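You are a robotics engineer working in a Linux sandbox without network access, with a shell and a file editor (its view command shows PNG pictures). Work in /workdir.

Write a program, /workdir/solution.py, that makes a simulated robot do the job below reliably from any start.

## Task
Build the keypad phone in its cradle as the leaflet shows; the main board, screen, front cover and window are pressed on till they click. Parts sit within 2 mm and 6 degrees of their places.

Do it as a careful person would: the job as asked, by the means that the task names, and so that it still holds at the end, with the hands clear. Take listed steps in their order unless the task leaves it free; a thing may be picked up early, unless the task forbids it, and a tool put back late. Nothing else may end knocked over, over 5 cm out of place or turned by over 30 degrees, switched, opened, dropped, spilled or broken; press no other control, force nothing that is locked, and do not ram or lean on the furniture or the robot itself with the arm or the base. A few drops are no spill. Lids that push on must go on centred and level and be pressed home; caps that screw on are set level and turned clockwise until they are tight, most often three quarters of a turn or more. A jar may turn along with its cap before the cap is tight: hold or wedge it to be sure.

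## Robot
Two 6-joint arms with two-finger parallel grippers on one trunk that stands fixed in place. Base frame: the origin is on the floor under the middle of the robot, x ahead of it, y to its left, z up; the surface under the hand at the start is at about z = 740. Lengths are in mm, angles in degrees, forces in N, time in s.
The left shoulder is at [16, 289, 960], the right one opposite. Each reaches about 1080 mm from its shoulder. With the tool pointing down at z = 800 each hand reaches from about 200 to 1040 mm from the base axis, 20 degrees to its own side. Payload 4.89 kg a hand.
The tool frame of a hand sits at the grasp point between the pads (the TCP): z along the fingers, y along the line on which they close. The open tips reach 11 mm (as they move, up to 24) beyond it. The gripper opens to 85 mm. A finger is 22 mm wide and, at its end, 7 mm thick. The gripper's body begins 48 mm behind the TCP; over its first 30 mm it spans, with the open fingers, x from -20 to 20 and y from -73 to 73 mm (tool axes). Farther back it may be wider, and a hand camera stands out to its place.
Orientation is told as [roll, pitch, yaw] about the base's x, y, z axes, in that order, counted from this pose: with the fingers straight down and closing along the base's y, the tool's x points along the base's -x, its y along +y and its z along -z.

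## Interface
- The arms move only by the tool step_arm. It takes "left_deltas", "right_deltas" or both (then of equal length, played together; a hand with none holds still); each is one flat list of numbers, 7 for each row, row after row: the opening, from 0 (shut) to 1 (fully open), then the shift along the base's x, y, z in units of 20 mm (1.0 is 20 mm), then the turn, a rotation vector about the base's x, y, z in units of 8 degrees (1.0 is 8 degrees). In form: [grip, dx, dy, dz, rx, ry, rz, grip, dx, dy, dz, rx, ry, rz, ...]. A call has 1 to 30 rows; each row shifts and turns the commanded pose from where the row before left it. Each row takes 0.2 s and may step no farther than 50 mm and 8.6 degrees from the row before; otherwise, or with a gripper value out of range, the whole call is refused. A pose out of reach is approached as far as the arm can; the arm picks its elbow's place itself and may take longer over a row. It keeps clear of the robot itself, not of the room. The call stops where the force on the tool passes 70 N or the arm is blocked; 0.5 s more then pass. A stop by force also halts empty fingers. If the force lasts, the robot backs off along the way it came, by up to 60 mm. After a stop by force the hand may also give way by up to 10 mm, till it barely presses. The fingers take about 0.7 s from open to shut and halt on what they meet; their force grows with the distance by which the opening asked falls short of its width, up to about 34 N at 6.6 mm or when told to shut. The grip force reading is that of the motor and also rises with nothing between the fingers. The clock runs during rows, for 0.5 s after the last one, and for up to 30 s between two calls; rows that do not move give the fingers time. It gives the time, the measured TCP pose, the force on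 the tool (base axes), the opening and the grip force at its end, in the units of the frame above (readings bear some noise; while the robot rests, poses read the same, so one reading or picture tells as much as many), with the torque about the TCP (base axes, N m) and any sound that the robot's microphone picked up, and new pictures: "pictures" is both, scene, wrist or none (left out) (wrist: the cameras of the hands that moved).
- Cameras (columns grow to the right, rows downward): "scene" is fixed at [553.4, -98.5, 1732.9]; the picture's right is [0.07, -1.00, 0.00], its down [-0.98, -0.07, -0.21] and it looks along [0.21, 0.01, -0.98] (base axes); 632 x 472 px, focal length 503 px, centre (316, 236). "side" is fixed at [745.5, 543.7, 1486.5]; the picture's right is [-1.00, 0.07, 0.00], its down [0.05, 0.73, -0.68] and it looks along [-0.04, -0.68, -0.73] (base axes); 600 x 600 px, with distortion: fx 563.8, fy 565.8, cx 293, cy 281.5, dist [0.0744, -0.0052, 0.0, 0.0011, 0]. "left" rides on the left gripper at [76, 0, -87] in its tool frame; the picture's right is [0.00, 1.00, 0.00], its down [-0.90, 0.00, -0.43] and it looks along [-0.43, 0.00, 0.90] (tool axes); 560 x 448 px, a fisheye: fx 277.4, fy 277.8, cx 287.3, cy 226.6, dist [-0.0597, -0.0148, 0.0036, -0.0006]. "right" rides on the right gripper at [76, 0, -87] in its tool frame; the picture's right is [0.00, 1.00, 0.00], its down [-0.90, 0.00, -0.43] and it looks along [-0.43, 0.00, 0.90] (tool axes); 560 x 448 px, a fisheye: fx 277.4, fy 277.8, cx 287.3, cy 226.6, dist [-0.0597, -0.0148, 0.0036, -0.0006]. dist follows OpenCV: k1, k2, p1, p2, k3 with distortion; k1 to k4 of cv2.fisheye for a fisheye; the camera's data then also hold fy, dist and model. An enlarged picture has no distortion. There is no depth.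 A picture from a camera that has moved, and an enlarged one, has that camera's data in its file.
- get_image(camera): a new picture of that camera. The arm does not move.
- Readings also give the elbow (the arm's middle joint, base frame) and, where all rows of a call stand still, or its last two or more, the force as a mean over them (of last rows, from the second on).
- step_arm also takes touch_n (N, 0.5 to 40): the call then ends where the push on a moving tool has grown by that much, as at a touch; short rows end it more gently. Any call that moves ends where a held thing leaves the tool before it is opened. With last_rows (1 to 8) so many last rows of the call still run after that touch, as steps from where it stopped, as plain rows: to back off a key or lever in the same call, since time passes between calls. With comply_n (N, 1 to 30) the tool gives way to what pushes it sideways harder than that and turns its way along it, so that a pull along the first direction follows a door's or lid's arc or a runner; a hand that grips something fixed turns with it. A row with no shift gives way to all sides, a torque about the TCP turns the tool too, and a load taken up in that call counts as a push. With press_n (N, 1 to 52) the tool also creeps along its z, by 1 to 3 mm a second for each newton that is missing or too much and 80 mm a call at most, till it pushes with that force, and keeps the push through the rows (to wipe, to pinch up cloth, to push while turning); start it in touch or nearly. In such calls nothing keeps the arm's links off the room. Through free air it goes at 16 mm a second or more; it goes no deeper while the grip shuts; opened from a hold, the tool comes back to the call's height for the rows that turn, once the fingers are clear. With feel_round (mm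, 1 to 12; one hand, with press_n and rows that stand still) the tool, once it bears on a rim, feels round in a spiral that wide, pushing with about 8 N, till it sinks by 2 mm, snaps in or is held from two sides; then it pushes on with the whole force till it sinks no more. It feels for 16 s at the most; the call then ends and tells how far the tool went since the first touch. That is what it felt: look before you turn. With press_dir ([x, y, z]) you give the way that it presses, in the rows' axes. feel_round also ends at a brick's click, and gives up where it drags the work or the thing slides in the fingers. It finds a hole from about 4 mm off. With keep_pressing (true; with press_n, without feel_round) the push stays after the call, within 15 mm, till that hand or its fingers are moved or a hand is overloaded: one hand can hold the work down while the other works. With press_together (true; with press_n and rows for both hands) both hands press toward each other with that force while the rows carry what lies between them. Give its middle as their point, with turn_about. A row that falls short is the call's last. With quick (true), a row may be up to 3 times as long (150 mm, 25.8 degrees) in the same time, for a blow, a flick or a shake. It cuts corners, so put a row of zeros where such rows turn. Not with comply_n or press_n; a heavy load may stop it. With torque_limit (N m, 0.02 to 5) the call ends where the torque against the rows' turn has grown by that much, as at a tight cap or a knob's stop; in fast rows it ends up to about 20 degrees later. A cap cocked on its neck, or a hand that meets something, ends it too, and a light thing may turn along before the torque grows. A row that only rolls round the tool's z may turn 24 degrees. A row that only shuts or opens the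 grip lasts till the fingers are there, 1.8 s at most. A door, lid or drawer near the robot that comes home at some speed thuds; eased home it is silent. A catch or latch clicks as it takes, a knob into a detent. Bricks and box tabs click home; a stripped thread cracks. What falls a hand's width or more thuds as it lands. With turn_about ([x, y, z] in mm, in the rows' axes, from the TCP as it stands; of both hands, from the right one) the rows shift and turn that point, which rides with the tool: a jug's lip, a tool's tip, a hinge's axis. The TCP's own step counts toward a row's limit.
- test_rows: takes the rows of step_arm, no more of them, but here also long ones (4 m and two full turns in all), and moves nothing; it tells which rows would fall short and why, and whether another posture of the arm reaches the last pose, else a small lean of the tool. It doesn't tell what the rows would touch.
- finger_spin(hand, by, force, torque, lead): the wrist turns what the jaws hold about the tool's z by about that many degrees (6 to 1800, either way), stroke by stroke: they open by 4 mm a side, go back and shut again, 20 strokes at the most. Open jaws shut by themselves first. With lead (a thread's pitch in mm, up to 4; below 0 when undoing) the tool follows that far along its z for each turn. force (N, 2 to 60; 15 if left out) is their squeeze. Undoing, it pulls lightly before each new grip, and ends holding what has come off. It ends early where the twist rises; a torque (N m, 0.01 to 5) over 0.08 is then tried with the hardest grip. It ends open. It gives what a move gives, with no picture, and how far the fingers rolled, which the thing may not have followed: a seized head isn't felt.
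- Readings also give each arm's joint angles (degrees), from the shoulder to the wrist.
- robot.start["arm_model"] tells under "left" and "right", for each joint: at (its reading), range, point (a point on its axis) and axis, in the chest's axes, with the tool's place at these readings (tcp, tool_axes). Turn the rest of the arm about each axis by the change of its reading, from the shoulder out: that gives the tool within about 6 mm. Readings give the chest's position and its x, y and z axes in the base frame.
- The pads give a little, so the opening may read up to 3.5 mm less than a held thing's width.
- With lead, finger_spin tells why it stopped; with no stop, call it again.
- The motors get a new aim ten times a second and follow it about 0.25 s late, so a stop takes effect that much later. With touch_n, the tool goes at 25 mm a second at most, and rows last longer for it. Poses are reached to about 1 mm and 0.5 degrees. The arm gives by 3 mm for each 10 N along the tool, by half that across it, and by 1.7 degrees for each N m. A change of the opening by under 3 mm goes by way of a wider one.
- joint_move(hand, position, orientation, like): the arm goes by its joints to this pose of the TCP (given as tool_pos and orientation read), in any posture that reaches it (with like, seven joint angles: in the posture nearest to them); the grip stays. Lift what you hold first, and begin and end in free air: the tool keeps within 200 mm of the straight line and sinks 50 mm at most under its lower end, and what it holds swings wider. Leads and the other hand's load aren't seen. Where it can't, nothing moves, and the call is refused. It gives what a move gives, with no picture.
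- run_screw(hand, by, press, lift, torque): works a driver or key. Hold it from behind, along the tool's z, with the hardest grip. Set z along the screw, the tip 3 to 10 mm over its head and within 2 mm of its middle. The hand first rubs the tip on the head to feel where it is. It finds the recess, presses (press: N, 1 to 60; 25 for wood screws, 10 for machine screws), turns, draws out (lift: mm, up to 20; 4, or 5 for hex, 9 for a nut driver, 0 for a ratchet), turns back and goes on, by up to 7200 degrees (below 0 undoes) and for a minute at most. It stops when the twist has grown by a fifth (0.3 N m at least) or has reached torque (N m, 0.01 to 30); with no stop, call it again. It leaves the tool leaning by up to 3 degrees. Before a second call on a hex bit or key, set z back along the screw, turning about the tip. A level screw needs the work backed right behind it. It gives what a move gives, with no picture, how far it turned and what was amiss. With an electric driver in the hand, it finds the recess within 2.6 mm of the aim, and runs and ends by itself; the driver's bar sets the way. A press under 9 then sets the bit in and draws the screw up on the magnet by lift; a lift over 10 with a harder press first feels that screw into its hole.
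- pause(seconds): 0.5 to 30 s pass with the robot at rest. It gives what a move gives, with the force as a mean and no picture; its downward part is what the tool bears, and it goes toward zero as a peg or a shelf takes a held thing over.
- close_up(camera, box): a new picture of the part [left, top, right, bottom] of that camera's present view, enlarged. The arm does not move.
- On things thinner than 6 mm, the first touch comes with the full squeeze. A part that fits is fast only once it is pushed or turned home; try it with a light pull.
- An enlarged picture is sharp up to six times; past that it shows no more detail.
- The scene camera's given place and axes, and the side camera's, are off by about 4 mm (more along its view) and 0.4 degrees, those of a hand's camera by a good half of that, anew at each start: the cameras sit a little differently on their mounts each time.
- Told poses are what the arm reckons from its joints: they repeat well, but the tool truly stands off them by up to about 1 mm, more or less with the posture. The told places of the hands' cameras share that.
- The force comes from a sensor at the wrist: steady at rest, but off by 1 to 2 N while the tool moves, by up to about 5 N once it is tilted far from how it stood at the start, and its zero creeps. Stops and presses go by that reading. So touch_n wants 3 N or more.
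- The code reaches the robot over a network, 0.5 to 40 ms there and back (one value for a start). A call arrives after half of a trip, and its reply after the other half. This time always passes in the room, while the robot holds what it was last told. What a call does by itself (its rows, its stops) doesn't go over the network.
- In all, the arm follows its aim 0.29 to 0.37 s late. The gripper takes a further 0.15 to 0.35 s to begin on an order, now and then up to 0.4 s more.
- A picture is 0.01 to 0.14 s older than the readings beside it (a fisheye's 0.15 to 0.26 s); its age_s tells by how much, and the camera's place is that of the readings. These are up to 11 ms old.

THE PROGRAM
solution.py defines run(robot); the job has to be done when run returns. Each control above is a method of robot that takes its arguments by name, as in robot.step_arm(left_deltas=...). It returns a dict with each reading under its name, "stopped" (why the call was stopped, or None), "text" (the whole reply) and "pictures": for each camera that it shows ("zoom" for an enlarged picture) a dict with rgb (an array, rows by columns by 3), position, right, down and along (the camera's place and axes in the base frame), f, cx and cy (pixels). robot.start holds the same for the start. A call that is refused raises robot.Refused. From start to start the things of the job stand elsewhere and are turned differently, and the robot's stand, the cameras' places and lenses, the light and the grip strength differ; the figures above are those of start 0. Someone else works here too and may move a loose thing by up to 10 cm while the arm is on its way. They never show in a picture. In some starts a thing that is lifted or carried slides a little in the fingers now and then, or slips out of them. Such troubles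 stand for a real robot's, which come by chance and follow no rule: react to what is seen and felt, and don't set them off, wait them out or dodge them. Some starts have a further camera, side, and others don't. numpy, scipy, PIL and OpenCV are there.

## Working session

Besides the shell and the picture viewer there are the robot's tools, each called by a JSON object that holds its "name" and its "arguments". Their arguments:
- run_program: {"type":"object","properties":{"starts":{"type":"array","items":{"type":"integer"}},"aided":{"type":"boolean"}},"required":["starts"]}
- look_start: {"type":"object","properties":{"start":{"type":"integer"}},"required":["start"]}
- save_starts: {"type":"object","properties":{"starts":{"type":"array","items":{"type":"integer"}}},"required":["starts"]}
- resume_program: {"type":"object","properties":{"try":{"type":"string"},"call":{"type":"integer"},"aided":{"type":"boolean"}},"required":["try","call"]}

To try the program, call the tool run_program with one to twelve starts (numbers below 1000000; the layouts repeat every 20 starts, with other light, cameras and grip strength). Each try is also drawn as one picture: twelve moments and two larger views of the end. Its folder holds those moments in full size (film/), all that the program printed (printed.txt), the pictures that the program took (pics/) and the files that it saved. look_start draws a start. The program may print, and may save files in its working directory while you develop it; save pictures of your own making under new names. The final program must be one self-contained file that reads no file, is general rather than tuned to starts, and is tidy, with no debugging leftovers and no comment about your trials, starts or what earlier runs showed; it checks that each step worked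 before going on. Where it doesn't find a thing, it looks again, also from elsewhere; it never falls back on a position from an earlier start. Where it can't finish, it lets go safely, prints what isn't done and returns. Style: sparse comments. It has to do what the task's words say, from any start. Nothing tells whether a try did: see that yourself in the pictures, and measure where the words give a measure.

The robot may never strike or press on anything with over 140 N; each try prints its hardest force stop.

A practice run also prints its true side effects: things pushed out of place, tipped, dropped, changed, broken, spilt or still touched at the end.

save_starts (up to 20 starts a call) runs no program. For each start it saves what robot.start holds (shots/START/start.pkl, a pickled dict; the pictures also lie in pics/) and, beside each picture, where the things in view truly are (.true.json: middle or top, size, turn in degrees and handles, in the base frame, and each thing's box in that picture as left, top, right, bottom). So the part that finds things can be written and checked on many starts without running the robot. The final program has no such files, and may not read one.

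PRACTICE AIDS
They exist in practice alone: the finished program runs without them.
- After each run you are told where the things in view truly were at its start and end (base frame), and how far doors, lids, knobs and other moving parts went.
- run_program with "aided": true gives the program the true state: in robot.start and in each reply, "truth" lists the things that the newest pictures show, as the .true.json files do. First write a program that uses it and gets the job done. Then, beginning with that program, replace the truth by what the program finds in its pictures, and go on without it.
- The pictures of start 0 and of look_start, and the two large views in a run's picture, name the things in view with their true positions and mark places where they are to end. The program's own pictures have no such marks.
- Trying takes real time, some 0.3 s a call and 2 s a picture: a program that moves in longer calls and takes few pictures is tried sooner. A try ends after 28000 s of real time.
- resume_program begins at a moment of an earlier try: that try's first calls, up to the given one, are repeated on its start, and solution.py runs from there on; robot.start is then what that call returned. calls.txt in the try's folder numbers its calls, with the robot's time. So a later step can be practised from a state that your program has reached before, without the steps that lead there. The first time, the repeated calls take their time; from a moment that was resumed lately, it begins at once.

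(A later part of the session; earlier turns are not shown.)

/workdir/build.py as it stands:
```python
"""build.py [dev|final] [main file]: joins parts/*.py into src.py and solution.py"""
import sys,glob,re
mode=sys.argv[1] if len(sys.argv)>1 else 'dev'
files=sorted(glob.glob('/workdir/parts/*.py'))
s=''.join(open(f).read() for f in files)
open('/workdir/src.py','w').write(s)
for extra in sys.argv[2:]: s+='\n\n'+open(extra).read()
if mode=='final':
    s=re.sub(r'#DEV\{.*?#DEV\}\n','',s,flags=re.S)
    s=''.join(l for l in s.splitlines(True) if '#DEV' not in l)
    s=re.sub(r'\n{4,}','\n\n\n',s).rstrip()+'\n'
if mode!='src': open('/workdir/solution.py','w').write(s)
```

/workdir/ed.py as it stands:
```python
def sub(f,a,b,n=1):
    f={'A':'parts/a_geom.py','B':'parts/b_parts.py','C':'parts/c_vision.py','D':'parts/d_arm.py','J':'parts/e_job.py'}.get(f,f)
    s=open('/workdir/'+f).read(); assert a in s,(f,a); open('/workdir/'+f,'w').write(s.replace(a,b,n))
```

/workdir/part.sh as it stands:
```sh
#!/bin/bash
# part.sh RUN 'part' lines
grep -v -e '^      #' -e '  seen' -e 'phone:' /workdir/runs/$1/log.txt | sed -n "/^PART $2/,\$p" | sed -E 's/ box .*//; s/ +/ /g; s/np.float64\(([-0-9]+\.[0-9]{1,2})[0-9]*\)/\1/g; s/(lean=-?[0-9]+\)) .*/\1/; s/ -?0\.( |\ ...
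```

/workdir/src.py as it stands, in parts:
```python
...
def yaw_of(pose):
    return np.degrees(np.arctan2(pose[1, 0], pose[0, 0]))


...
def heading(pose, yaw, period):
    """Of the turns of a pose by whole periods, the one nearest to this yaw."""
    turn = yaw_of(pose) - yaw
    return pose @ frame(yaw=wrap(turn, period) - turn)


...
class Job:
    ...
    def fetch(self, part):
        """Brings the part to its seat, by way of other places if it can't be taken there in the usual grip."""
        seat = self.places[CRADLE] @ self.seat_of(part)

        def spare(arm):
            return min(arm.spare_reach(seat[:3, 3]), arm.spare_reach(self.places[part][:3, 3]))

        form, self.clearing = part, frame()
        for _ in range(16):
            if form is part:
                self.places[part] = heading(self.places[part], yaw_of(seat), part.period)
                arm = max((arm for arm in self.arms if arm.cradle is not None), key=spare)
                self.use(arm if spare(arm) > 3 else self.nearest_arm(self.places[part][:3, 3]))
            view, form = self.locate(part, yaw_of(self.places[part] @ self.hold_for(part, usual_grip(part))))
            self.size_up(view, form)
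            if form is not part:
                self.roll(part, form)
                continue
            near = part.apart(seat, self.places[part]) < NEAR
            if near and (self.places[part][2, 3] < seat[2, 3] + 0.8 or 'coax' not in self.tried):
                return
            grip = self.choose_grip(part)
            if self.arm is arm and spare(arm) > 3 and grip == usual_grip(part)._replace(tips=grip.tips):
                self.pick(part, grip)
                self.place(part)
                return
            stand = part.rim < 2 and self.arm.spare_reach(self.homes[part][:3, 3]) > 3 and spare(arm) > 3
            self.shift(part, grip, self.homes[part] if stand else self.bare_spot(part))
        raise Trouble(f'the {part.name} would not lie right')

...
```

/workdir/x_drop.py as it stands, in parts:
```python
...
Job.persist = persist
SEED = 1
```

View /workdir/runs/048_start51/film.png

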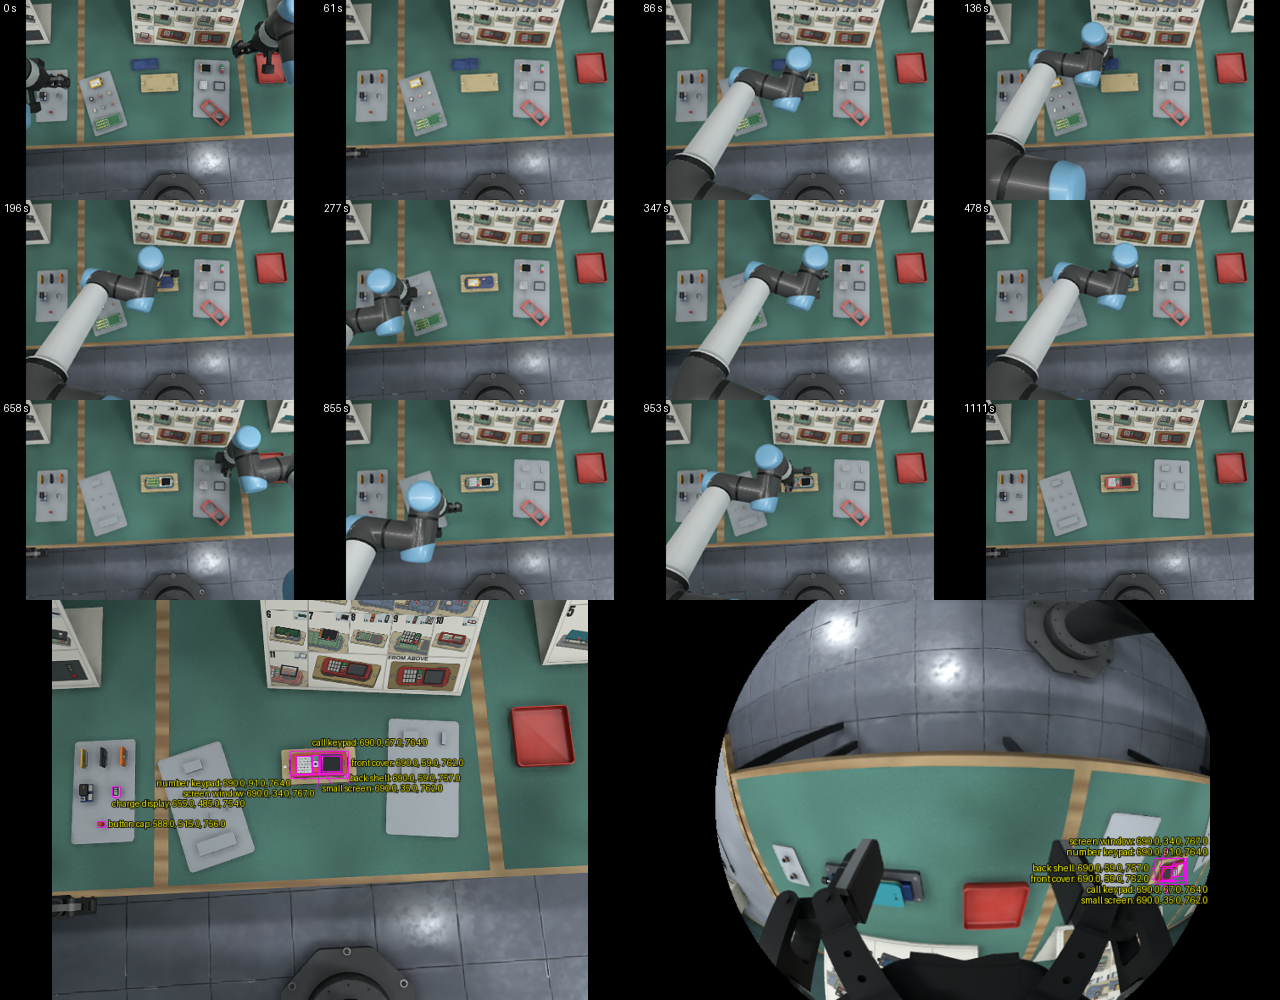

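```bash
cd /workdir; ./part.sh 048_start51 'camera' 24;  ./part.sh 048_start51 'number' 36 | grep -v 'in hand'
```

```text
PART camera <55> <56>
 locate camera 0.79 [656.01 270.44 751.74 15.96 0 -0. ] moved [ 0.03 0.88 0.42 89.44] 
 felt -0.72 pose [656.08 270.28 751.02 -74.12 0 0. ] 0.81
 grip [ 0 -1.7 11. 2.2 9. 0 0. ] costs [0.2 0.7 0.7 1.18] usual 0.2 <57>
 open fingers 0.88 [ 1.63 -0.07 -26.49 0.01 0.1 0.1 ]  <58>
 in hand 0.94 [ 0.26 0.03 0 0.02 0.05 0 ] w 11.2 5.5 <59> <60>
 in hand 0.94 [-0.01 0.02 0 0. 0.1 0 ] w 11.2 5.5
 DOWN camera True [-0.71 -0.17 3.09 0.23 0.2 0.1 ] F [-1.5 -0.4 -0.2]
TROUBLE the camera slipped <61>
 changes [array([691.13, 20.54, 754.32])]
 seek camera 0.9 [688.5 20.94 754.8 -91.79 0 0. ] 2
PART camera <62>
 locate camera 0.95 [689.34 20.68 754.31 -1.06 0 -0. ] moved [ 0.23 0.85 -0.49 90.73] 
 felt -0.79 pose [689.36 20.47 753.52 -91.27 0 0. ] 0.95 <63>
 INSPECT camera 0.96 0.67 [ 0.18 -0.11 -0.82]
 TAP camera 0.1 False
PART main board <64>
 locate main board 0.93 [536.46 277.12 751.2 -73.85 0 0. ] moved [-0.16 3.6 4.6 -0.33] 
 felt -0.49 pose [536.45 277.08 750.72 -73.88 0 0. ] 0.85
 grip [ 0 0. 45. -3.2 9. 0 0. ] costs [0. 0.7 0.93 0.93] usual 0.0 <65>
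 open fingers 0.81 [ 0.36 -0.48 -18.59 0.18 0.1 0 ]  <66>
 in hand 0.79 [-0.23 -0.23 1.07 -0.13 0.33 1.09] w 44.8 5.3 <67> <68>
 in hand 0.86 [-0.12 0.09 0.08 0.04 0.5 1.63] w 44.8 5.0
 DOWN main board False [-0.02 0.34 2.26 0.11 0.1 0.73] F [-0.7 0.4 -0.9] <69>
PART number keypad <96>
 locate number keypad 0.94 [ 669.43 -123.35 751.79 -95.83 0 -0. ] moved [-1.11 -1.33 3.75 -0.15] 
 felt -0.12 pose [ 669.43 -123.33 751.67 -95.84 0 -0. ] 0.93
 grip [ 0 0. 39.9 -0.4 9. 0 0. ] costs [0. 0.7 0.7 0.79] usual 0.0 <97>
 open fingers 0.91 [ -0.35 -0.11 -22.24 179.9 0.1 -0.1 ] 
TROUBLE stopped in row 12 (right hand): the held thing left the tool <98>
 changes [array([690.03, 59.81, 761.32])] <99> <100> <101> <102> <103> <104> <105> <106> <107>
 seek number keypad 0.6 [690.93 86.14 763.49 89.64 0 0. ] 11
PART number keypad <108>
 locate number keypad 0.83 [690.32 86.2 764.89 -91. -10.86 -0.21] moved [-0.05 -0.61 1.4 -0.64] 
 felt -0.7 pose [690.3 86.34 764.2 -90.99 -10.86 -0.21] 0.91 <109>
 INSPECT number keypad 0.55 0.83 [ 4.54 0.31 -0.86]
 COAX number keypad [ 4.54 0.31 2.81 -0.86 0 0. ] excess 5.55 <110>
 INSPECT number keypad 0.61 0.83 [4. 0.35 0.43]
 COAX number keypad [ 4. 0.35 3.07 0.43 0 -0. ] excess 5.55 <111>
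 INSPECT number keypad 0.41 0.81 [4.59 0.74 0.08] <112>
 changes [array([690.03, 59.81, 761.32])] <113> <114> <115> <116> <117> <118> <119> <120> <121>
 seek number keypad 0.6 [690. 85.23 764.63 90.17 0 -0. ] 11
 COAX number keypad [ 6.03 0.79 4.21 0.24 0 0. ] excess 6.45 <122>
 INSPECT number keypad 0.45 0.62 [-1.07 0.11 0.37] <123>
 changes [array([690.03, 59.81, 761.32])] <124> <125> <126> <127> <128> <129> <130> <131> <132>
 seek number keypad 0.58 [689.64 83.26 763.7 89.89 0 -0. ] 11
TROUBLE the number keypad is not in its seat
PART number keypad <133>
 locate number keypad 0.86 [689.22 83.14 764.85 -90.07 -11.76 -0.16] moved [ 0.12 -0.41 1.15 0.05] 
 felt -0.36 pose [689.21 83.22 764.49 -90.07 -11.76 -0.16] 0.91
 grip [ 0 0. 39.9 0.01 9. 0 0. ] costs [0.55 0.79 0.88 1.25] usual 0.55 <134>
 open fingers 0.91 [ 0.17 0.53 -22.17 179.92 -0.06 0.02]  <135>
 DOWN number keypad False [-0.24 0.42 2.49 0.08 -0.13 0.24] F [-1.6 1. -0.4] <138>
 INSPECT number keypad 0.68 0.97 [ 0.07 -0.05 0.35]
 TAP number keypad 0.45 False
PART front cover <139>
 locate front cover 0.98 [ 552.1 -160.61 743.56 -136.5 0 -0. ] moved [-2.74 0.92 -3.45 0.01] 
 felt 0.25 pose [ 552.1 -160.61 743.82 -136.49 0 -0. ] 0.98
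```

```bash
cd /workdir && python3 - <<'E'
from ed import sub
sub('J',"self.places[part] = heading(self.places[part], yaw_of(seat), part.period)","self.places[part] = heading(self.places[part], yaw_of(seat), max(part.period, 90))")
sub('x_drop.py',"SEED = 1","SEED = 2")
E
python3 build.py dev x_drop.py
```

```text
(no output)
```

{"name": "run_program", "arguments": {"starts": [0,3,6,8,11,16], "aided": true}}

```text
start 0: the program ran to its end; ended at 1656 s after 858 calls; force stops 0; side effects: none; picture: runs/049_start0/film.png
truly, at the start (base frame, mm): back shell middle [677.0, -52.0, 745.0], turned 163.0 degrees; slim battery middle [809.0, 106.0, 754.0], turned -114.0 degrees; round loudspeaker middle [770.0, 166.0, 754.0], turned -114.0 degrees; vibration motor middle [754.0, 131.0, 754.0], turned -114.0 degrees; square camera middle [738.0, 95.0, 754.0], turned -114.0 degrees; torch lamp middle [724.0, 186.0, 754.0], turned -114.0 degrees; earpiece middle [709.0, 152.0, 753.0], turned -114.0 degrees; microphone middle [692.0, 115.0, 753.0], turned -114.0 degrees; number keypad middle [775.0, -223.0, 754.0], turned -102.0 degrees; call keypad middle [833.0, -314.0, 754.0], turned -102.0 degrees; main board middle [651.0, 178.0, 752.0], turned -114.0 degrees; small screen middle [847.0, -246.0, 753.0], turned -102.0 degrees; front cover middle [645.0, -251.0, 749.0], turned 16.0 degrees; screen window middle [761.0, -289.0, 752.0], turned -102.0 degrees; small parts board middle [729.0, 143.0, 745.0], turned -114.0 degrees; button cap middle [688.0, 365.0, 756.0], turned -90.0 degrees
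truly, at the end (base frame, mm): back shell middle [790.0, -90.0, 757.0], turned -90.0 degrees; slim battery middle [790.0, -68.0, 756.0], turned -90.0 degrees; round loudspeaker middle [782.0, -109.0, 756.0], turned 75.0 degrees; vibration motor middle [803.0, -109.0, 756.0], turned -90.0 degrees; square camera middle [790.0, -128.0, 756.0], turned -90.0 degrees; torch lamp middle [790.0, -140.0, 756.0], turned -90.0 degrees; earpiece middle [790.0, -142.0, 762.0], turned 90.0 degrees; microphone middle [786.0, -38.0, 762.0], turned -90.0 degrees; number keypad middle [790.0, -58.0, 764.0], turned -90.0 degrees; call keypad middle [790.0, -82.0, 764.0], turned -91.0 degrees; main board middle [790.0, -90.0, 761.0], turned -90.0 degrees; small screen middle [790.0, -114.0, 762.0], turned -90.0 degrees; front cover middle [790.0, -90.0, 762.0], turned -90.0 degrees; screen window middle [790.0, -115.0, 767.0], turned -89.0 degrees; power bank lid middle [670.0, 590.0, 747.0], turned -90.0 degrees; button cap middle [688.0, 365.0, 756.0], turned -90.0 degrees
Trouble: test drop.
Trouble: test drop.
Trouble: test drop.
Trouble: test drop.
Trouble: test drop.
Trouble: test drop.
Trouble: test drop.
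Trouble: test drop.
Trouble: test drop.
Trouble: test drop.
Trouble: stopped in row 28 (right hand): the held thing left the tool.
Trouble: test drop.
Trouble: test drop.
Trouble: test drop.
Trouble: test drop.
Trouble: the fingers missed the window.
The phone is built.

start 3: the program ran to its end; ended at 1893 s after 968 calls; force stops 0; side effects: none; picture: runs/049_start3/film.png
truly, at the start (base frame, mm): back shell middle [584.0, 42.0, 745.0], turned -39.0 degrees; slim battery middle [723.0, 245.0, 754.0], turned -97.0 degrees; round loudspeaker middle [669.0, 290.0, 754.0], turned -97.0 degrees; vibration motor middle [664.0, 252.0, 754.0], turned -97.0 degrees; square camera middle [659.0, 212.0, 754.0], turned -97.0 degrees; torch lamp middle [619.0, 296.0, 754.0], turned -97.0 degrees; earpiece middle [614.0, 258.0, 753.0], turned -97.0 degrees; microphone middle [609.0, 218.0, 753.0], turned -97.0 degrees; number keypad middle [668.0, -177.0, 754.0], turned -106.0 degrees; call keypad middle [719.0, -273.0, 754.0], turned -106.0 degrees; main board middle [552.0, 266.0, 752.0], turned -97.0 degrees; small screen middle [738.0, -206.0, 753.0], turned -106.0 degrees; front cover middle [579.0, -189.0, 749.0], turned -106.0 degrees; screen window middle [649.0, -243.0, 752.0], turned -106.0 degrees; fascia parts board middle [649.0, -209.0, 745.0], turned -106.0 degrees; charge display middle [655.0, 435.0, 754.0], turned -90.0 degrees
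truly, at the end (base frame, mm): back shell middle [690.0, 10.0, 757.0], turned -90.0 degrees; slim battery middle [690.0, 32.0, 756.0], turned -90.0 degrees; round loudspeaker middle [681.0, -9.0, 756.0], turned -77.0 degrees; vibration motor middle [703.0, -9.0, 756.0], turned -90.0 degrees; square camera middle [689.0, -28.0, 756.0], turned -179.0 degrees; torch lamp middle [689.0, -41.0, 756.0], turned 90.0 degrees; earpiece middle [689.0, -42.0, 762.0], turned -90.0 degrees; number keypad middle [690.0, 42.0, 764.0], turned -90.0 degrees; call keypad middle [690.0, 17.0, 764.0], turned -90.0 degrees; main board middle [690.0, 10.0, 761.0], turned -90.0 degrees; small screen middle [690.0, -14.0, 762.0], turned -90.0 degrees; front cover middle [690.0, 10.0, 762.0], turned -90.0 degrees; screen window middle [690.0, -16.0, 767.0], turned -92.0 degrees; button cap middle [588.0, 465.0, 756.0], turned -90.0 degrees; charging board middle [655.0, 497.0, 758.0], turned -90.0 degrees; charge display middle [655.0, 435.0, 754.0], turned -90.0 degrees
Trouble: the back shell was not where it had been.
Trouble: test drop.
Trouble: test drop.
Trouble: test drop.
Trouble: test drop.
Trouble: the fingers missed the loudspeaker.
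Trouble: the fingers missed the loudspeaker.
Trouble: test drop.
Trouble: test drop.
Trouble: test drop.
Trouble: stopped in row 4 (left hand): the held thing left the tool.
Trouble: test drop.
Trouble: test drop.
Trouble: the fingers missed the microphone.
Trouble: the microphone is not between the fingers.
Trouble: test drop.
Trouble: test drop.
Trouble: stopped in row 7 (right hand): the held thing left the tool.
Trouble: test drop.
Trouble: stopped in row 5 (right hand): the held thing left the tool.
Trouble: test drop.
Trouble: test drop.
Trouble: stopped in row 2 (right hand): the held thing left the tool.
The phone is built.

start 6: the program ran to its end; ended at 1814 s after 904 calls; force stops 0; side effects: none; picture: runs/049_start6/film.png
truly, at the start (base frame, mm): back shell middle [499.0, -11.0, 745.0], turned -145.0 degrees; slim battery middle [634.0, 217.0, 754.0], turned -89.0 degrees; round loudspeaker middle [573.0, 254.0, 754.0], turned -89.0 degrees; vibration motor middle [574.0, 216.0, 754.0], turned -89.0 degrees; square camera middle [575.0, 176.0, 754.0], turned -89.0 degrees; torch lamp middle [523.0, 253.0, 754.0], turned -89.0 degrees; earpiece middle [524.0, 215.0, 753.0], turned -89.0 degrees; microphone middle [525.0, 175.0, 753.0], turned -89.0 degrees; number keypad middle [607.0, -133.0, 754.0], turned -85.0 degrees; call keypad middle [689.0, -204.0, 754.0], turned -85.0 degrees; main board middle [461.0, 213.0, 752.0], turned -89.0 degrees; small screen middle [682.0, -134.0, 753.0], turned -85.0 degrees; front cover middle [509.0, -196.0, 749.0], turned 38.0 degrees; screen window middle [613.0, -201.0, 752.0], turned -85.0 degrees; small parts board middle [546.0, 215.0, 745.0], turned -89.0 degrees; fascia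 parts board middle [600.0, -170.0, 745.0], turned -85.0 degrees
truly, at the end (base frame, mm): back shell middle [640.0, 10.0, 757.0], turned -90.0 degrees; slim battery middle [641.0, 32.0, 756.0], turned -90.0 degrees; round loudspeaker middle [632.0, -9.0, 756.0], turned -90.0 degrees; vibration motor middle [653.0, -9.0, 756.0], turned -91.0 degrees; square camera middle [640.0, -28.0, 756.0], turned -90.0 degrees; torch lamp middle [640.0, -40.0, 756.0], turned -90.0 degrees; earpiece middle [640.0, -42.0, 762.0], turned -88.0 degrees; microphone middle [636.0, 62.0, 762.0], turned 90.0 degrees; number keypad middle [641.0, 42.0, 764.0], turned -91.0 degrees; call keypad middle [640.0, 18.0, 764.0], turned -90.0 degrees; main board middle [640.0, 10.0, 761.0], turned -90.0 degrees; small screen middle [640.0, -14.0, 762.0], turned -90.0 degrees; front cover middle [640.0, 10.0, 762.0], turned -90.0 degrees; screen window middle [640.0, -15.0, 767.0], turned -89.0 degrees; button cap middle [538.0, 465.0, 756.0], turned -90.0 degrees; charging board middle [605.0, 497.0, 758.0], turned -90.0 degrees
Trouble: test drop.
Trouble: test drop.
Trouble: test drop.
Trouble: the vibration motor was not where it had been.
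Trouble: test drop.
Trouble: test drop.
Trouble: test drop.
Trouble: test drop.
Trouble: stopped in row 5 (left hand): the held thing left the tool.
Trouble: the main board was not where it had been.
Trouble: test drop.
Trouble: test drop.
Trouble: the left arm fell short.
Trouble: test drop.
Trouble: test drop.
Trouble: test drop.
Trouble: test drop.
Trouble: test drop.
The phone is built.

start 8: the program ran to its end; ended at 3004 s after 1404 calls; force stops 0; side effects: none; picture: runs/049_start8/film.png
truly, at the start (base frame, mm): back shell middle [591.0, 2.0, 745.0], turned -13.0 degrees; slim battery middle [771.0, 147.0, 754.0], turned -92.0 degrees; round loudspeaker middle [712.0, 186.0, 754.0], turned -92.0 degrees; vibration motor middle [711.0, 149.0, 754.0], turned -92.0 degrees; square camera middle [709.0, 109.0, 754.0], turned -92.0 degrees; torch lamp middle [662.0, 188.0, 754.0], turned -92.0 degrees; earpiece middle [661.0, 150.0, 753.0], turned -92.0 degrees; microphone middle [659.0, 110.0, 753.0], turned -92.0 degrees; number keypad middle [662.0, -180.0, 754.0], turned -87.0 degrees; call keypad middle [742.0, -254.0, 754.0], turned -87.0 degrees; main board middle [598.0, 152.0, 752.0], turned -92.0 degrees; small screen middle [737.0, -184.0, 753.0], turned -87.0 degrees; front cover middle [583.0, -236.0, 749.0], turned 72.0 degrees; screen window middle [666.0, -248.0, 752.0], turned -87.0 degrees; fascia parts board middle [654.0, -217.0, 745.0], turned -87.0 degrees; small parts board middle [683.0, 149.0, 745.0], turned -92.0 degrees
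truly, at the end (base frame, mm): back shell middle [740.0, -41.0, 757.0], turned -90.0 degrees; slim battery middle [740.0, -19.0, 756.0], turned -90.0 degrees; round loudspeaker middle [733.0, -59.0, 756.0], turned -90.0 degrees; vibration motor middle [753.0, -60.0, 756.0], turned 90.0 degrees; square camera middle [741.0, -79.0, 756.0], turned -90.0 degrees; torch lamp middle [741.0, -91.0, 756.0], turned -90.0 degrees; earpiece middle [738.0, -86.0, 766.0], turned -71.0 degrees; microphone middle [736.0, 11.0, 762.0], turned -90.0 degrees; number keypad middle [740.0, -9.0, 764.0], turned -90.0 degrees; call keypad middle [740.0, -33.0, 764.0], turned -90.0 degrees; main board middle [740.0, -41.0, 761.0], turned -90.0 degrees; small screen middle [740.0, -65.0, 762.0], turned -89.0 degrees; front cover middle [741.0, -40.0, 764.0], turned -90.0 degrees; screen window middle [660.0, -251.0, 752.0], turned -89.0 degrees; button cap middle [638.0, 415.0, 756.0], turned -90.0 degrees; power bank lid middle [620.0, 640.0, 747.0], turned -90.0 degrees
Trouble: test drop.
Trouble: test drop.
Trouble: test drop.
Trouble: test drop.
Trouble: test drop.
Trouble: test drop.
Trouble: test drop.
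Trouble: the fingers missed the main board.
Trouble: stopped in row 4 (right hand): the held thing left the tool.
Trouble: test drop.
Trouble: test drop.
Trouble: test drop.
Trouble: the fingers met something by the earpiece.
Trouble: the earpiece is not between the fingers.
Trouble: the fingers met something by the earpiece.
Trouble: the fingers met something by the earpiece.
Trouble: the earpiece is not between the fingers.
Trouble: the earpiece is not between the fingers.
Trouble: the earpiece is not between the fingers.
Trouble: the earpiece is not between the fingers.
Trouble: the earpiece is not between the fingers.
FAILED earpiece
Trouble: test drop.
Trouble: the right arm fell short.
Trouble: the right arm fell short.
Trouble: the right arm fell short.
Trouble: the right arm fell short.
Trouble: the right arm fell short.
Trouble: the right arm fell short.
Trouble: the right arm fell short.
Trouble: the right arm fell short.
Trouble: the right arm fell short.
FAILED call keypad
Trouble: test drop.
Trouble: test drop.
Trouble: the front cover is not in its seat.
Trouble: the front cover is not in its seat.
Trouble: the front cover is not in its seat.
Trouble: the front cover is not in its seat.
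Trouble: the front cover is not in its seat.
Trouble: the front cover is not in its seat.
Trouble: the front cover is not in its seat.
Trouble: the front cover is not in its seat.
Trouble: the front cover is not in its seat.
Stopped: it gave up.
Not built in: front cover, window.

start 11: the program ran to its end; ended at 1231 s after 596 calls; force stops 0; side effects: none; picture: runs/049_start11/film.png
truly, at the start (base frame, mm): back shell middle [777.0, 119.0, 745.0], turned -89.0 degrees; slim battery middle [702.0, 326.0, 754.0], turned -74.0 degrees; round loudspeaker middle [634.0, 345.0, 754.0], turned -74.0 degrees; vibration motor middle [645.0, 309.0, 754.0], turned -74.0 degrees; square camera middle [656.0, 271.0, 754.0], turned -74.0 degrees; torch lamp middle [586.0, 331.0, 754.0], turned -74.0 degrees; earpiece middle [597.0, 295.0, 753.0], turned -74.0 degrees; microphone middle [608.0, 257.0, 753.0], turned -74.0 degrees; number keypad middle [670.0, -123.0, 754.0], turned -96.0 degrees; call keypad middle [737.0, -208.0, 754.0], turned -96.0 degrees; main board middle [536.0, 277.0, 752.0], turned -74.0 degrees; small screen middle [744.0, -139.0, 753.0], turned -96.0 degrees; front cover middle [552.0, -161.0, 749.0], turned -136.0 degrees; screen window middle [663.0, -191.0, 752.0], turned -96.0 degrees; small parts board middle [618.0, 301.0, 745.0], turned -74.0 degrees; fascia parts board middle [656.0, -158.0, 745.0], turned -96.0 degrees
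truly, at the end (base frame, mm): back shell middle [690.0, 60.0, 757.0], turned -90.0 degrees; slim battery middle [691.0, 82.0, 756.0], turned -90.0 degrees; round loudspeaker middle [683.0, 41.0, 756.0], turned -65.0 degrees; vibration motor middle [704.0, 41.0, 756.0], turned 90.0 degrees; square camera middle [691.0, 21.0, 756.0], turned -90.0 degrees; torch lamp middle [691.0, 9.0, 756.0], turned 88.0 degrees; earpiece middle [597.0, 295.0, 753.0], turned -74.0 degrees; microphone middle [608.0, 257.0, 753.0], turned -74.0 degrees; number keypad middle [670.0, -123.0, 754.0], turned -96.0 degrees; call keypad middle [737.0, -208.0, 754.0], turned -96.0 degrees; main board middle [641.0, 93.0, 750.0], turned -87.0 degrees; small screen middle [744.0, -139.0, 753.0], turned -96.0 degrees; front cover middle [552.0, -161.0, 749.0], turned -136.0 degrees; screen window middle [663.0, -191.0, 752.0], turned -96.0 degrees; button cap middle [588.0, 515.0, 756.0], turned -90.0 degrees; charge display middle [655.0, 485.0, 754.0], turned -90.0 degrees
Trouble: test drop.
Trouble: the fingers missed the back shell.
Trouble: test drop.
Trouble: test drop.
Trouble: test drop.
Trouble: test drop.
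Trouble: the torch lamp was not where it had been.
Trouble: test drop.
Trouble: test drop.
Trouble: the fingers missed the main board.
Trouble: the fingers missed the main board.
Trouble: the fingers missed the main board.
Trouble: the fingers missed the main board.
Trouble: the fingers missed the main board.
Trouble: the fingers missed the main board.
Trouble: the fingers missed the main board.
Trouble: the fingers missed the main board.
Trouble: the fingers missed the main board.
Stopped: it gave up.
Not built in: main board, screen, microphone, earpiece, call keypad, number keypad, front cover, window.

start 16: the program ran to its end; ended at 2282 s after 1089 calls; force stops 0; side effects: none; picture: runs/049_start16/film.png
truly, at the start (base frame, mm): back shell middle [610.0, 3.0, 745.0], turned -28.0 degrees; slim battery middle [849.0, 303.0, 754.0], turned -86.0 degrees; round loudspeaker middle [786.0, 336.0, 754.0], turned -86.0 degrees; vibration motor middle [789.0, 298.0, 754.0], turned -86.0 degrees; square camera middle [792.0, 258.0, 754.0], turned -86.0 degrees; torch lamp middle [736.0, 333.0, 754.0], turned -86.0 degrees; earpiece middle [739.0, 295.0, 753.0], turned -86.0 degrees; number keypad middle [702.0, -124.0, 754.0], turned -82.0 degrees; call keypad middle [786.0, -192.0, 754.0], turned -82.0 degrees; main board middle [676.0, 290.0, 752.0], turned -86.0 degrees; small screen middle [777.0, -122.0, 753.0], turned -82.0 degrees; front cover middle [593.0, -188.0, 749.0], turned -69.0 degrees; screen window middle [711.0, -192.0, 752.0], turned -82.0 degrees; charge display middle [705.0, 485.0, 754.0], turned -90.0 degrees; small parts board middle [761.0, 296.0, 745.0], turned -86.0 degrees; button cap middle [638.0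, 515.0, 756.0], turned -90.0 degrees
truly, at the end (base frame, mm): back shell middle [741.0, 60.0, 757.0], turned -90.0 degrees; slim battery middle [740.0, 82.0, 756.0], turned -90.0 degrees; round loudspeaker middle [733.0, 41.0, 756.0], turned -85.0 degrees; vibration motor middle [753.0, 41.0, 756.0], turned -89.0 degrees; square camera middle [741.0, 22.0, 756.0], turned -90.0 degrees; torch lamp middle [740.0, 9.0, 756.0], turned 90.0 degrees; earpiece middle [741.0, 8.0, 762.0], turned -90.0 degrees; number keypad middle [740.0, 92.0, 764.0], turned -90.0 degrees; call keypad middle [756.0, -31.0, 746.0], turned 75.0 degrees; main board middle [741.0, 60.0, 761.0], turned -90.0 degrees; small screen middle [741.0, 36.0, 762.0], turned -90.0 degrees; front cover middle [741.0, 60.0, 762.0], turned -90.0 degrees; screen window middle [741.0, 35.0, 767.0], turned -91.0 degrees; button cap middle [638.0, 515.0, 756.0], turned -90.0 degrees; charge display middle [705.0, 485.0, 754.0], turned -90.0 degrees; charging board middle [705.0, 547.0, 758.0], turned -90.0 degrees
Trouble: test drop.
Trouble: test drop.
Trouble: test drop.
Trouble: the fingers missed the vibration motor.
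Trouble: the left arm fell short.
Trouble: test drop.
Trouble: test drop.
Trouble: test drop.
Trouble: test drop.
Trouble: the main board is not to be seen.
Trouble: the main board was not where it had been.
Trouble: test drop.
Trouble: test drop.
Trouble: test drop.
Trouble: test drop.
Trouble: the call keypad was not where it had been.
Trouble: the right arm fell short.
Trouble: the call keypad was not where it had been.
Trouble: the right arm fell short.
Trouble: the right arm fell short.
Trouble: the right arm fell short.
Trouble: the right arm fell short.
Trouble: the right arm fell short.
Trouble: the right arm fell short.
FAILED call keypad
Trouble: test drop.
Trouble: test drop.
Trouble: test drop.
The phone is built.
```

```bash
cd /workdir && ls && wc -l parts/*.py && cat build.py
```

```text
after.sh
base0.py
bias.py
body1.py
build.py
bundle.py
bundle2.py
cal6.pkl
crop.py
dev.py
dims.py
e1.py
ed.py
fitdev.py
lg.sh
m1.py
m2.py
m3.py
m4.py
m5.py
m6.py
mkx.py
mont.py
off.py
part.sh
parts
parts_029
parts_038
parts_039
parts_042
parts_043
parts_048
pics
pics.sh
redo.py
rel.py
resume.py
runs
shelldims.py
shellfit.pkl
shellfit2.pkl
shots
show.py
solution.py
src.py
start0
stats.py
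t1.py
t10.py
t11.py
t12.py
t13.py
t14.py
t15.py
t16.py
t17.py
t18.py
t2.py
t3.py
t4.py
t5.py
t6.py
t7.py
t8.py
t9.py
v
x_body.py
x_body.txt
x_collect.py
x_drop.py
x_grip.py
x_grip3.py
x_high.py
x_lean.py
x_lean2.py
x_move.py
x_tmp.py
  107 parts/a_geom.py
  172 parts/b_parts.py
  271 parts/c_vision.py
  211 parts/d_arm.py
  658 parts/e_job.py
 1419 total
"""build.py [dev|final] [main file]: joins parts/*.py into src.py and solution.py"""
import sys,glob,re
mode=sys.argv[1] if len(sys.argv)>1 else 'dev'
files=sorted(glob.glob('/workdir/parts/*.py'))
s=''.join(open(f).read() for f in files)
open('/workdir/src.py','w').write(s)
for extra in sys.argv[2:]: s+='\n\n'+open(extra).read()
if mode=='final':
    s=re.sub(r'#DEV\{.*?#DEV\}\n','',s,flags=re.S)
    s=''.join(l for l in s.splitlines(True) if '#DEV' not in l)
    s=re.sub(r'\n{4,}','\n\n\n',s).rstrip()+'\n'
if mode!='src': open('/workdir/solution.py','w').write(s)
```

```bash
cd /workdir && for s in 8 16 6; do echo "== $s"; grep -B7 -m1 'arm fell short' runs/049_start$s/log.txt | cut -c1-220; done
```

```text
== 8
  seek call keypad 0.81 [ 915.16 -102.46  745.27 -171.58    0.     -0.  ] 11
PART call keypad
      #756 r t=1609.8 n=8 at [ 912.4 -111.5  805.9    8.2   -0.2    0. ] err [ 0.3  0.5 -0.1 -0.2 -0.2 -0. ] F [-0.2 -0.6  0.2] o=60.0 w=60.4 g=0.1   
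    [picture 198 locate call keypad box [243, 200, 358, 280] f 1304.1]
  locate call keypad 0.59 [ 909.98  -89.82  749.21 -171.61  -16.31    0.1 ] moved [  3.27 -13.26   3.94  -0.03] (13, 40, 5.56)
      #758 r t=1615.4 n=17 at [ 913.  -105.5  805.9  -19.    -0.3   -4.8] err [ -5.2 -16.9  16.9  62.6  -0.2  11.5] F [ 0.3 -0.8 -0.4] o=0.0 w=0.0 g=27.0   
      #759 r t=1616.7 n=3 at [ 913.1 -105.3  805.8  -19.    -0.3   -4.8] err [ -5.1 -16.7  16.8  62.6  -0.2  11.5] F [-0.2 -0.7 -0.2] o=0.0 w=0.0 g=27.4   
TROUBLE the right arm fell short
== 16
      #223 l t=476.0 n=5 at [758.8  55.2 800.8  66.6  -0.2   0. ] err [ 0.1  0.1 -0.4  0.   0.   0. ] F [ 0.1 -0.1  0. ] o=13.8 w=14.4 g=0.0   
PART vibration motor
      #224 l t=481.8 n=26 at [ 743.2   18.7  806.4 -113.4    0.1    0.2] err [0.1 0.4 0.4 0.  0.1 0.2] F [0.5 0.2 0.4] o=0.0 w=0.0 g=20.4   
    [picture 62 locate vibration motor box [245, 126, 334, 222] f 1510.9]
  locate vibration motor 0.63 [758.46  54.6  758.39  80.77  -8.    38.79] moved [   0.6    -0.31   -0.03 -165.84] 
      #226 l t=489.2 n=24 at [765.7  40.9 805.9 -33.4  27.6   7.4] err [-10.   -7.7  14.4 -30.5 -10.7  -2.8] F [ 1.1 -0.2  0.3] o=0.0 w=0.0 g=20.2   
      #227 l t=490.5 n=3 at [765.4  40.9 806.3 -33.4  27.7   7.4] err [-10.3  -7.7  14.8 -30.5 -10.6  -2.8] F [0.7 0.  0.3] o=0.0 w=0.0 g=19.9   
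TROUBLE the left arm fell short
== 6
      #632 l t=1293.5 n=5 at [538.2 -50.6 764.3 -11.2   0.1   0. ] err [ 0.4 -0.3 -0.2 -0.1  0.1  0. ] F [0.3 0.3 0.4] o=14.1 w=14.8 g=0.1 {'touch_n': 3.0}  
    [picture 162 locate microphone box [248, 222, 328, 302] f 1866.5]
  open fingers 0.98 [  0.34   0.26 -24.08  90.03   0.    -0.1 ] 
      #634 l t=1295.2 n=3 at [538.1 -50.7 764.4 -11.2   0.1   0. ] err [ 0.3 -0.4 -0.1 -0.1  0.1  0. ] F [ 0.3 -0.1  0.2] o=1.6 w=4.8 g=29.2   
      #635 l t=1296.9 n=5 at [537.8 -50.4 776.1 -11.2   0.1   0. ] err [-0.  -0.1 -0.4 -0.1  0.1  0. ] F [ 0.1  0.5 -1. ] o=1.6 w=4.8 g=29.2   
      #636 l t=1302.1 n=28 at [624.3  49.  792.5 153.7   0.    0.1] err [-11.8 -13.3  -0.  -26.1   0.    0.1] F [-0.2 -0.2 -0.2] o=1.6 w=4.8 g=29.5   
      #637 l t=1303.4 n=3 at [624.2  49.  792.5 153.6   0.    0.1] err [-11.9 -13.3  -0.  -26.2   0.    0.1] F [-0.4  0.1  0. ] o=1.6 w=4.8 g=29.6   
TROUBLE the left arm fell short
```

```bash
cd /workdir && cat parts/d_arm.py
```

```text
# ---------------------------------------------------------------- the arms

class Trouble(Exception):
    """A step did not work; it may be tried again."""


CRUISE = 806.0  # TCP height at which the fingers clear all that lies on the bench


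def numbers(pose):
    roll, pitch, yaw = Rotation.from_matrix(pose[:3, :3]).as_euler('xyz', degrees=True)
    return np.array([*pose[:3, 3], yaw, pitch, roll])


class Arm:
    """Aims and readings are x, y, z, yaw, pitch and roll of the TCP."""

    def __init__(self, robot, name):
        self.robot, self.name = robot, name
        self.shoulder = np.array(robot.start['arm_model'][name]['point'][0][:2]) + robot.start['chest position'][:2]
        self.lens = robot.start['pictures'][name]
        self.mount = np.zeros(6)
        self.cradle = None  # as this arm reckons it
        self.parked = False
        self.opening = 85.0
        self.held = None    # the pose of the part in the hand
        self.carry = None   # the height of its underside on the way
        self.sounds = ''
        self.read(robot.start)
        self.aim = self.measured.copy()

    def read(self, reply):
        self.reply = reply
        self.measured = np.r_[reply[self.name + '_tool_pos'], reply[self.name + '_orientation'][::-1]]
        self.pose = frame(*self.measured)
        self.width = reply[self.name + '_grip_width']
        self.force = np.array(reply[self.name + '_force'])
        self.sounds += str(reply.get('heard', '')).replace('click', 'snap')

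    @property
    def tip_height(self):
        return self.measured[2] - tip_length(self.width)

    @property
    def gripping(self):
        return self.opening > 0 and self.width > self.opening + 1.5 and self.reply[self.name + '_grasp_force'] > 2.5

    def spare_reach(self, point):
        span = 100 + np.sqrt(817.0 ** 2 - (max(point[2], CRUISE) - 718) ** 2)
        return np.hypot(span, 127) - np.linalg.norm(point[:2] - self.shoulder)

    def strain(self, pose):
        """Grows as the hand turns far round, or leans away from the shoulder."""
        inward, yaw = self.shoulder - pose[:2, 3], abs(yaw_of(pose))
        return yaw // 125 * 10 + yaw / 200 - 5 * pose[:2, 2] @ inward / np.linalg.norm(inward)

    def within_reach(self, pose, margin=15):
        pose = pose.copy()
        inward = self.shoulder - pose[:2, 3]
        pose[:2, 3] += inward / np.linalg.norm(inward) * max(0, margin - self.spare_reach(pose[:3, 3]))
        return pose

    def play(self, aims, **options):
        """Runs one row for each aim; returns why it stopped, if it did."""
        self.parked = False
        for start in range(0, len(aims), 30):
            rows = []
            for aim in aims[start:start + 30]:
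                step = np.round(aim - self.aim, 1)
                turn = frame(*self.aim + step)[:3, :3] @ frame(*self.aim)[:3, :3].T
                rows += [np.clip((self.opening + 0.4) / 85, 0, 1) if self.opening else 0, *step[:3] / 20,
                         *Rotation.from_matrix(turn).as_rotvec(degrees=True) / 8]
                self.aim = self.aim + step
            try:
                self.read(self.robot.step_arm(**{self.name + '_deltas': [float(v) for v in rows]}, **options))
            except self.robot.Refused as refusal:
                raise Trouble(str(refusal)) from refusal
            trace(self, len(rows) // 7, options)  #DEV
            if self.reply['stopped']:
                return self.reply['stopped']
        return None

    def wait(self, rows=2, **options):
        return self.play([self.aim] * rows, **options)

    def follow(self, aims):
        stop = self.play([*aims, aims[-1], aims[-1]])
        if not stop and np.abs(self.measured - self.aim).max() > 1.2:
            stop = self.wait(3)
        miss = self.measured - self.aim
        if stop or np.abs(miss).max() > 3.0:
            self.aim = self.measured.copy()
            raise Trouble((stop or f'the {self.name} arm fell short').split(';')[0])
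        self.aim = self.aim + np.where(np.abs(miss) > 0.9, 0.7, 0.12) * miss

    def move(self, *poses, step=45.0):
        aims = [self.aim]
        for goal in map(numbers, poses):
            leg = goal - aims[-1]
            count = int(max(np.linalg.norm(leg[:3]) / step, np.abs(leg[3:]).sum() / 8.2)) + 1
            aims += list(np.linspace(aims[-1], goal, count + 1)[1:])
        self.follow(aims[1:])

    def travel(self, pose, opening=None):
        """Goes up, across and down; the fingers open or shut on the way."""
        height, step = (CRUISE, 45.0) if self.held is None else (self.carry - pose[2, :3] @ self.held[:3, 3], 28.0)
        self.opening = self.opening if opening is None else opening
        self.move(*(raised(p, max(0.0, height - p[2, 3])) for p in (frame(*self.aim), pose)), pose, step=step)

    def settle(self, pose, tolerance):
        """The arm stops anywhere in its dead band, so it comes at the pose anew until it is close."""
        goal, tolerance = numbers(pose), np.array(tolerance, float)
        for attempt in range(25):
            off = np.abs(self.measured - goal) > tolerance * 1.04 ** attempt
            if not off.any():
                break
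            sign = (-1) ** attempt
            away = goal + off * (2.4 + attempt * 0.37 % 1.2) * np.array([sign, sign, 1, sign / 2, sign / 2, sign / 2])
            self.follow([away, *np.linspace(away, goal, 4)])

    def lower(self, depth, force=3.0, step=1.0):
        """Goes down by depth at most; tells whether it met something."""
        aims = np.linspace(self.aim, self.aim - [0, 0, depth, 0, 0, 0], int(depth / step) + 2)[1:]
        stop = self.play([*aims, aims[-1]], touch_n=force)
        if stop:
            self.aim[2] = self.measured[2]
        return bool(stop)

    def rise(self, height):
        self.move(raised(frame(*self.aim), height), step=6.0)

    def back_off(self, height=8.0):
        """Rises from a push, under which the arm has given way from its aim by an unknown amount."""
        top = self.aim + [0, 0, height + 0.3 * max(self.force[2], 0), 0, 0, 0]
        self.play([*np.linspace(self.aim, top, 4)[1:], top, top])
        self.aim = self.measured.copy()

    def set_opening(self, opening):
        self.opening = opening
        self.wait(3)

    def park(self):
        if not self.parked:
            self.travel(frame(self.shoulder[0] + 370, self.shoulder[1] * 1.12, TABLE + 240), 85.0)
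            self.parked = True

    def look(self, points):
        """An enlarged picture that takes in these points."""
        down = np.array([0.9025, 0, 0.4306])
        v = apply(np.linalg.inv(self.pose), points) - CAMERA - self.mount[:3]
        v = v @ np.array([(0, 1, 0), down, np.cross((0, 1, 0), down)]).T
        off_axis = np.linalg.norm(v[:, :2], axis=1) + 1e-9
        angle = np.arctan2(off_axis, v[:, 2])
        bent = angle * np.polyval([*self.lens['dist'][::-1], 1], angle ** 2)
        pixels = self.lens['f'] * v[:, :2] * (bent / off_axis)[:, None] + (self.lens['cx'], self.lens['cy'])
        limits = np.array(self.lens['rgb'].shape[1::-1])
        half = np.clip(np.ptp(pixels, axis=0) / 2 + 3, 40, limits / 2)
        middle = np.clip((pixels.min(0) + pixels.max(0)) / 2, half, limits - half)
        box = [int(v) for v in (*(middle - half), *(middle + half))]
        picture = self.robot.close_up(camera=self.name, box=box)['pictures']['zoom']
        keep(picture, self, box)  #DEV
        return View(picture, self.pose, self.width, self.mount)


def around(point, radius):
    return point + radius * disc(0, 0, 0, 1, 12)[:, :3]


#DEV{
SHOTS = []
TAG = ['']
CALLS = [0]


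def log(*a):
    with open('log.txt', 'a') as f:
        print(*a, file=f)


def keep(picture, arm, box):
    CALLS[0] += 1
    m = {k: v for k, v in picture.items() if k != 'rgb'}
    m.update(png=cv2.imencode('.png', picture['rgb'])[1], hand=arm.pose, w=arm.width, mount=arm.mount.copy(), arm=arm.name, tag=TAG[0], box=box)
    SHOTS.append(m)
    log(f'    [picture {len(SHOTS) - 1} {TAG[0]} box {box} f {picture["f"]}]')


def trace(arm, rows, options):
    CALLS[0] += 1
    r = arm.reply
    extra = {k: v for k, v in r.items() if k not in ('text', 'pictures', 'stopped', 't') and not k.startswith(('left', 'right', 'chest', 'truth', 'stopped'))}
    log(f'      #{CALLS[0]} {arm.name[0]} t={r["t"]:.1f} n={rows} at', np.round(arm.measured, 1), 'err', np.round(arm.measured - arm.aim, 1), 'F', arm.force, f'o={arm.opening:.1f} w={arm.width} g={r[arm.name + "_grasp_force"]}', options or '', (r['stopped'] or '')[:110], extra or '')
    if r.get('heard'): log('  HEARD', r['heard'], CALLS[0])


STATES = {}


def state(job, part):
    STATES[part.name] = dict(call=CALLS[0], places={k.name: v.copy() for k, v in job.places.items()}, phone=job.phone.copy(), homes={k.name: v for k, v in job.homes.items()},
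        arm=job.arms.index(job.arm), arms=[{k: (v.copy() if isinstance(v, np.ndarray) else v) for k, v in vars(a).items() if k not in ('robot', 'reply', 'lens')} for a in job.arms],
        lens=[{k: a.lens[k] for k in ('f', 'cx', 'cy', 'dist')} for a in job.arms])


def dump():
    pickle.dump(STATES, open('states.pkl', 'wb'))
    pickle.dump(SHOTS, open('shots.pkl', 'wb'))


np.set_printoptions(suppress=True, linewidth=250, precision=2)
#DEV}
```

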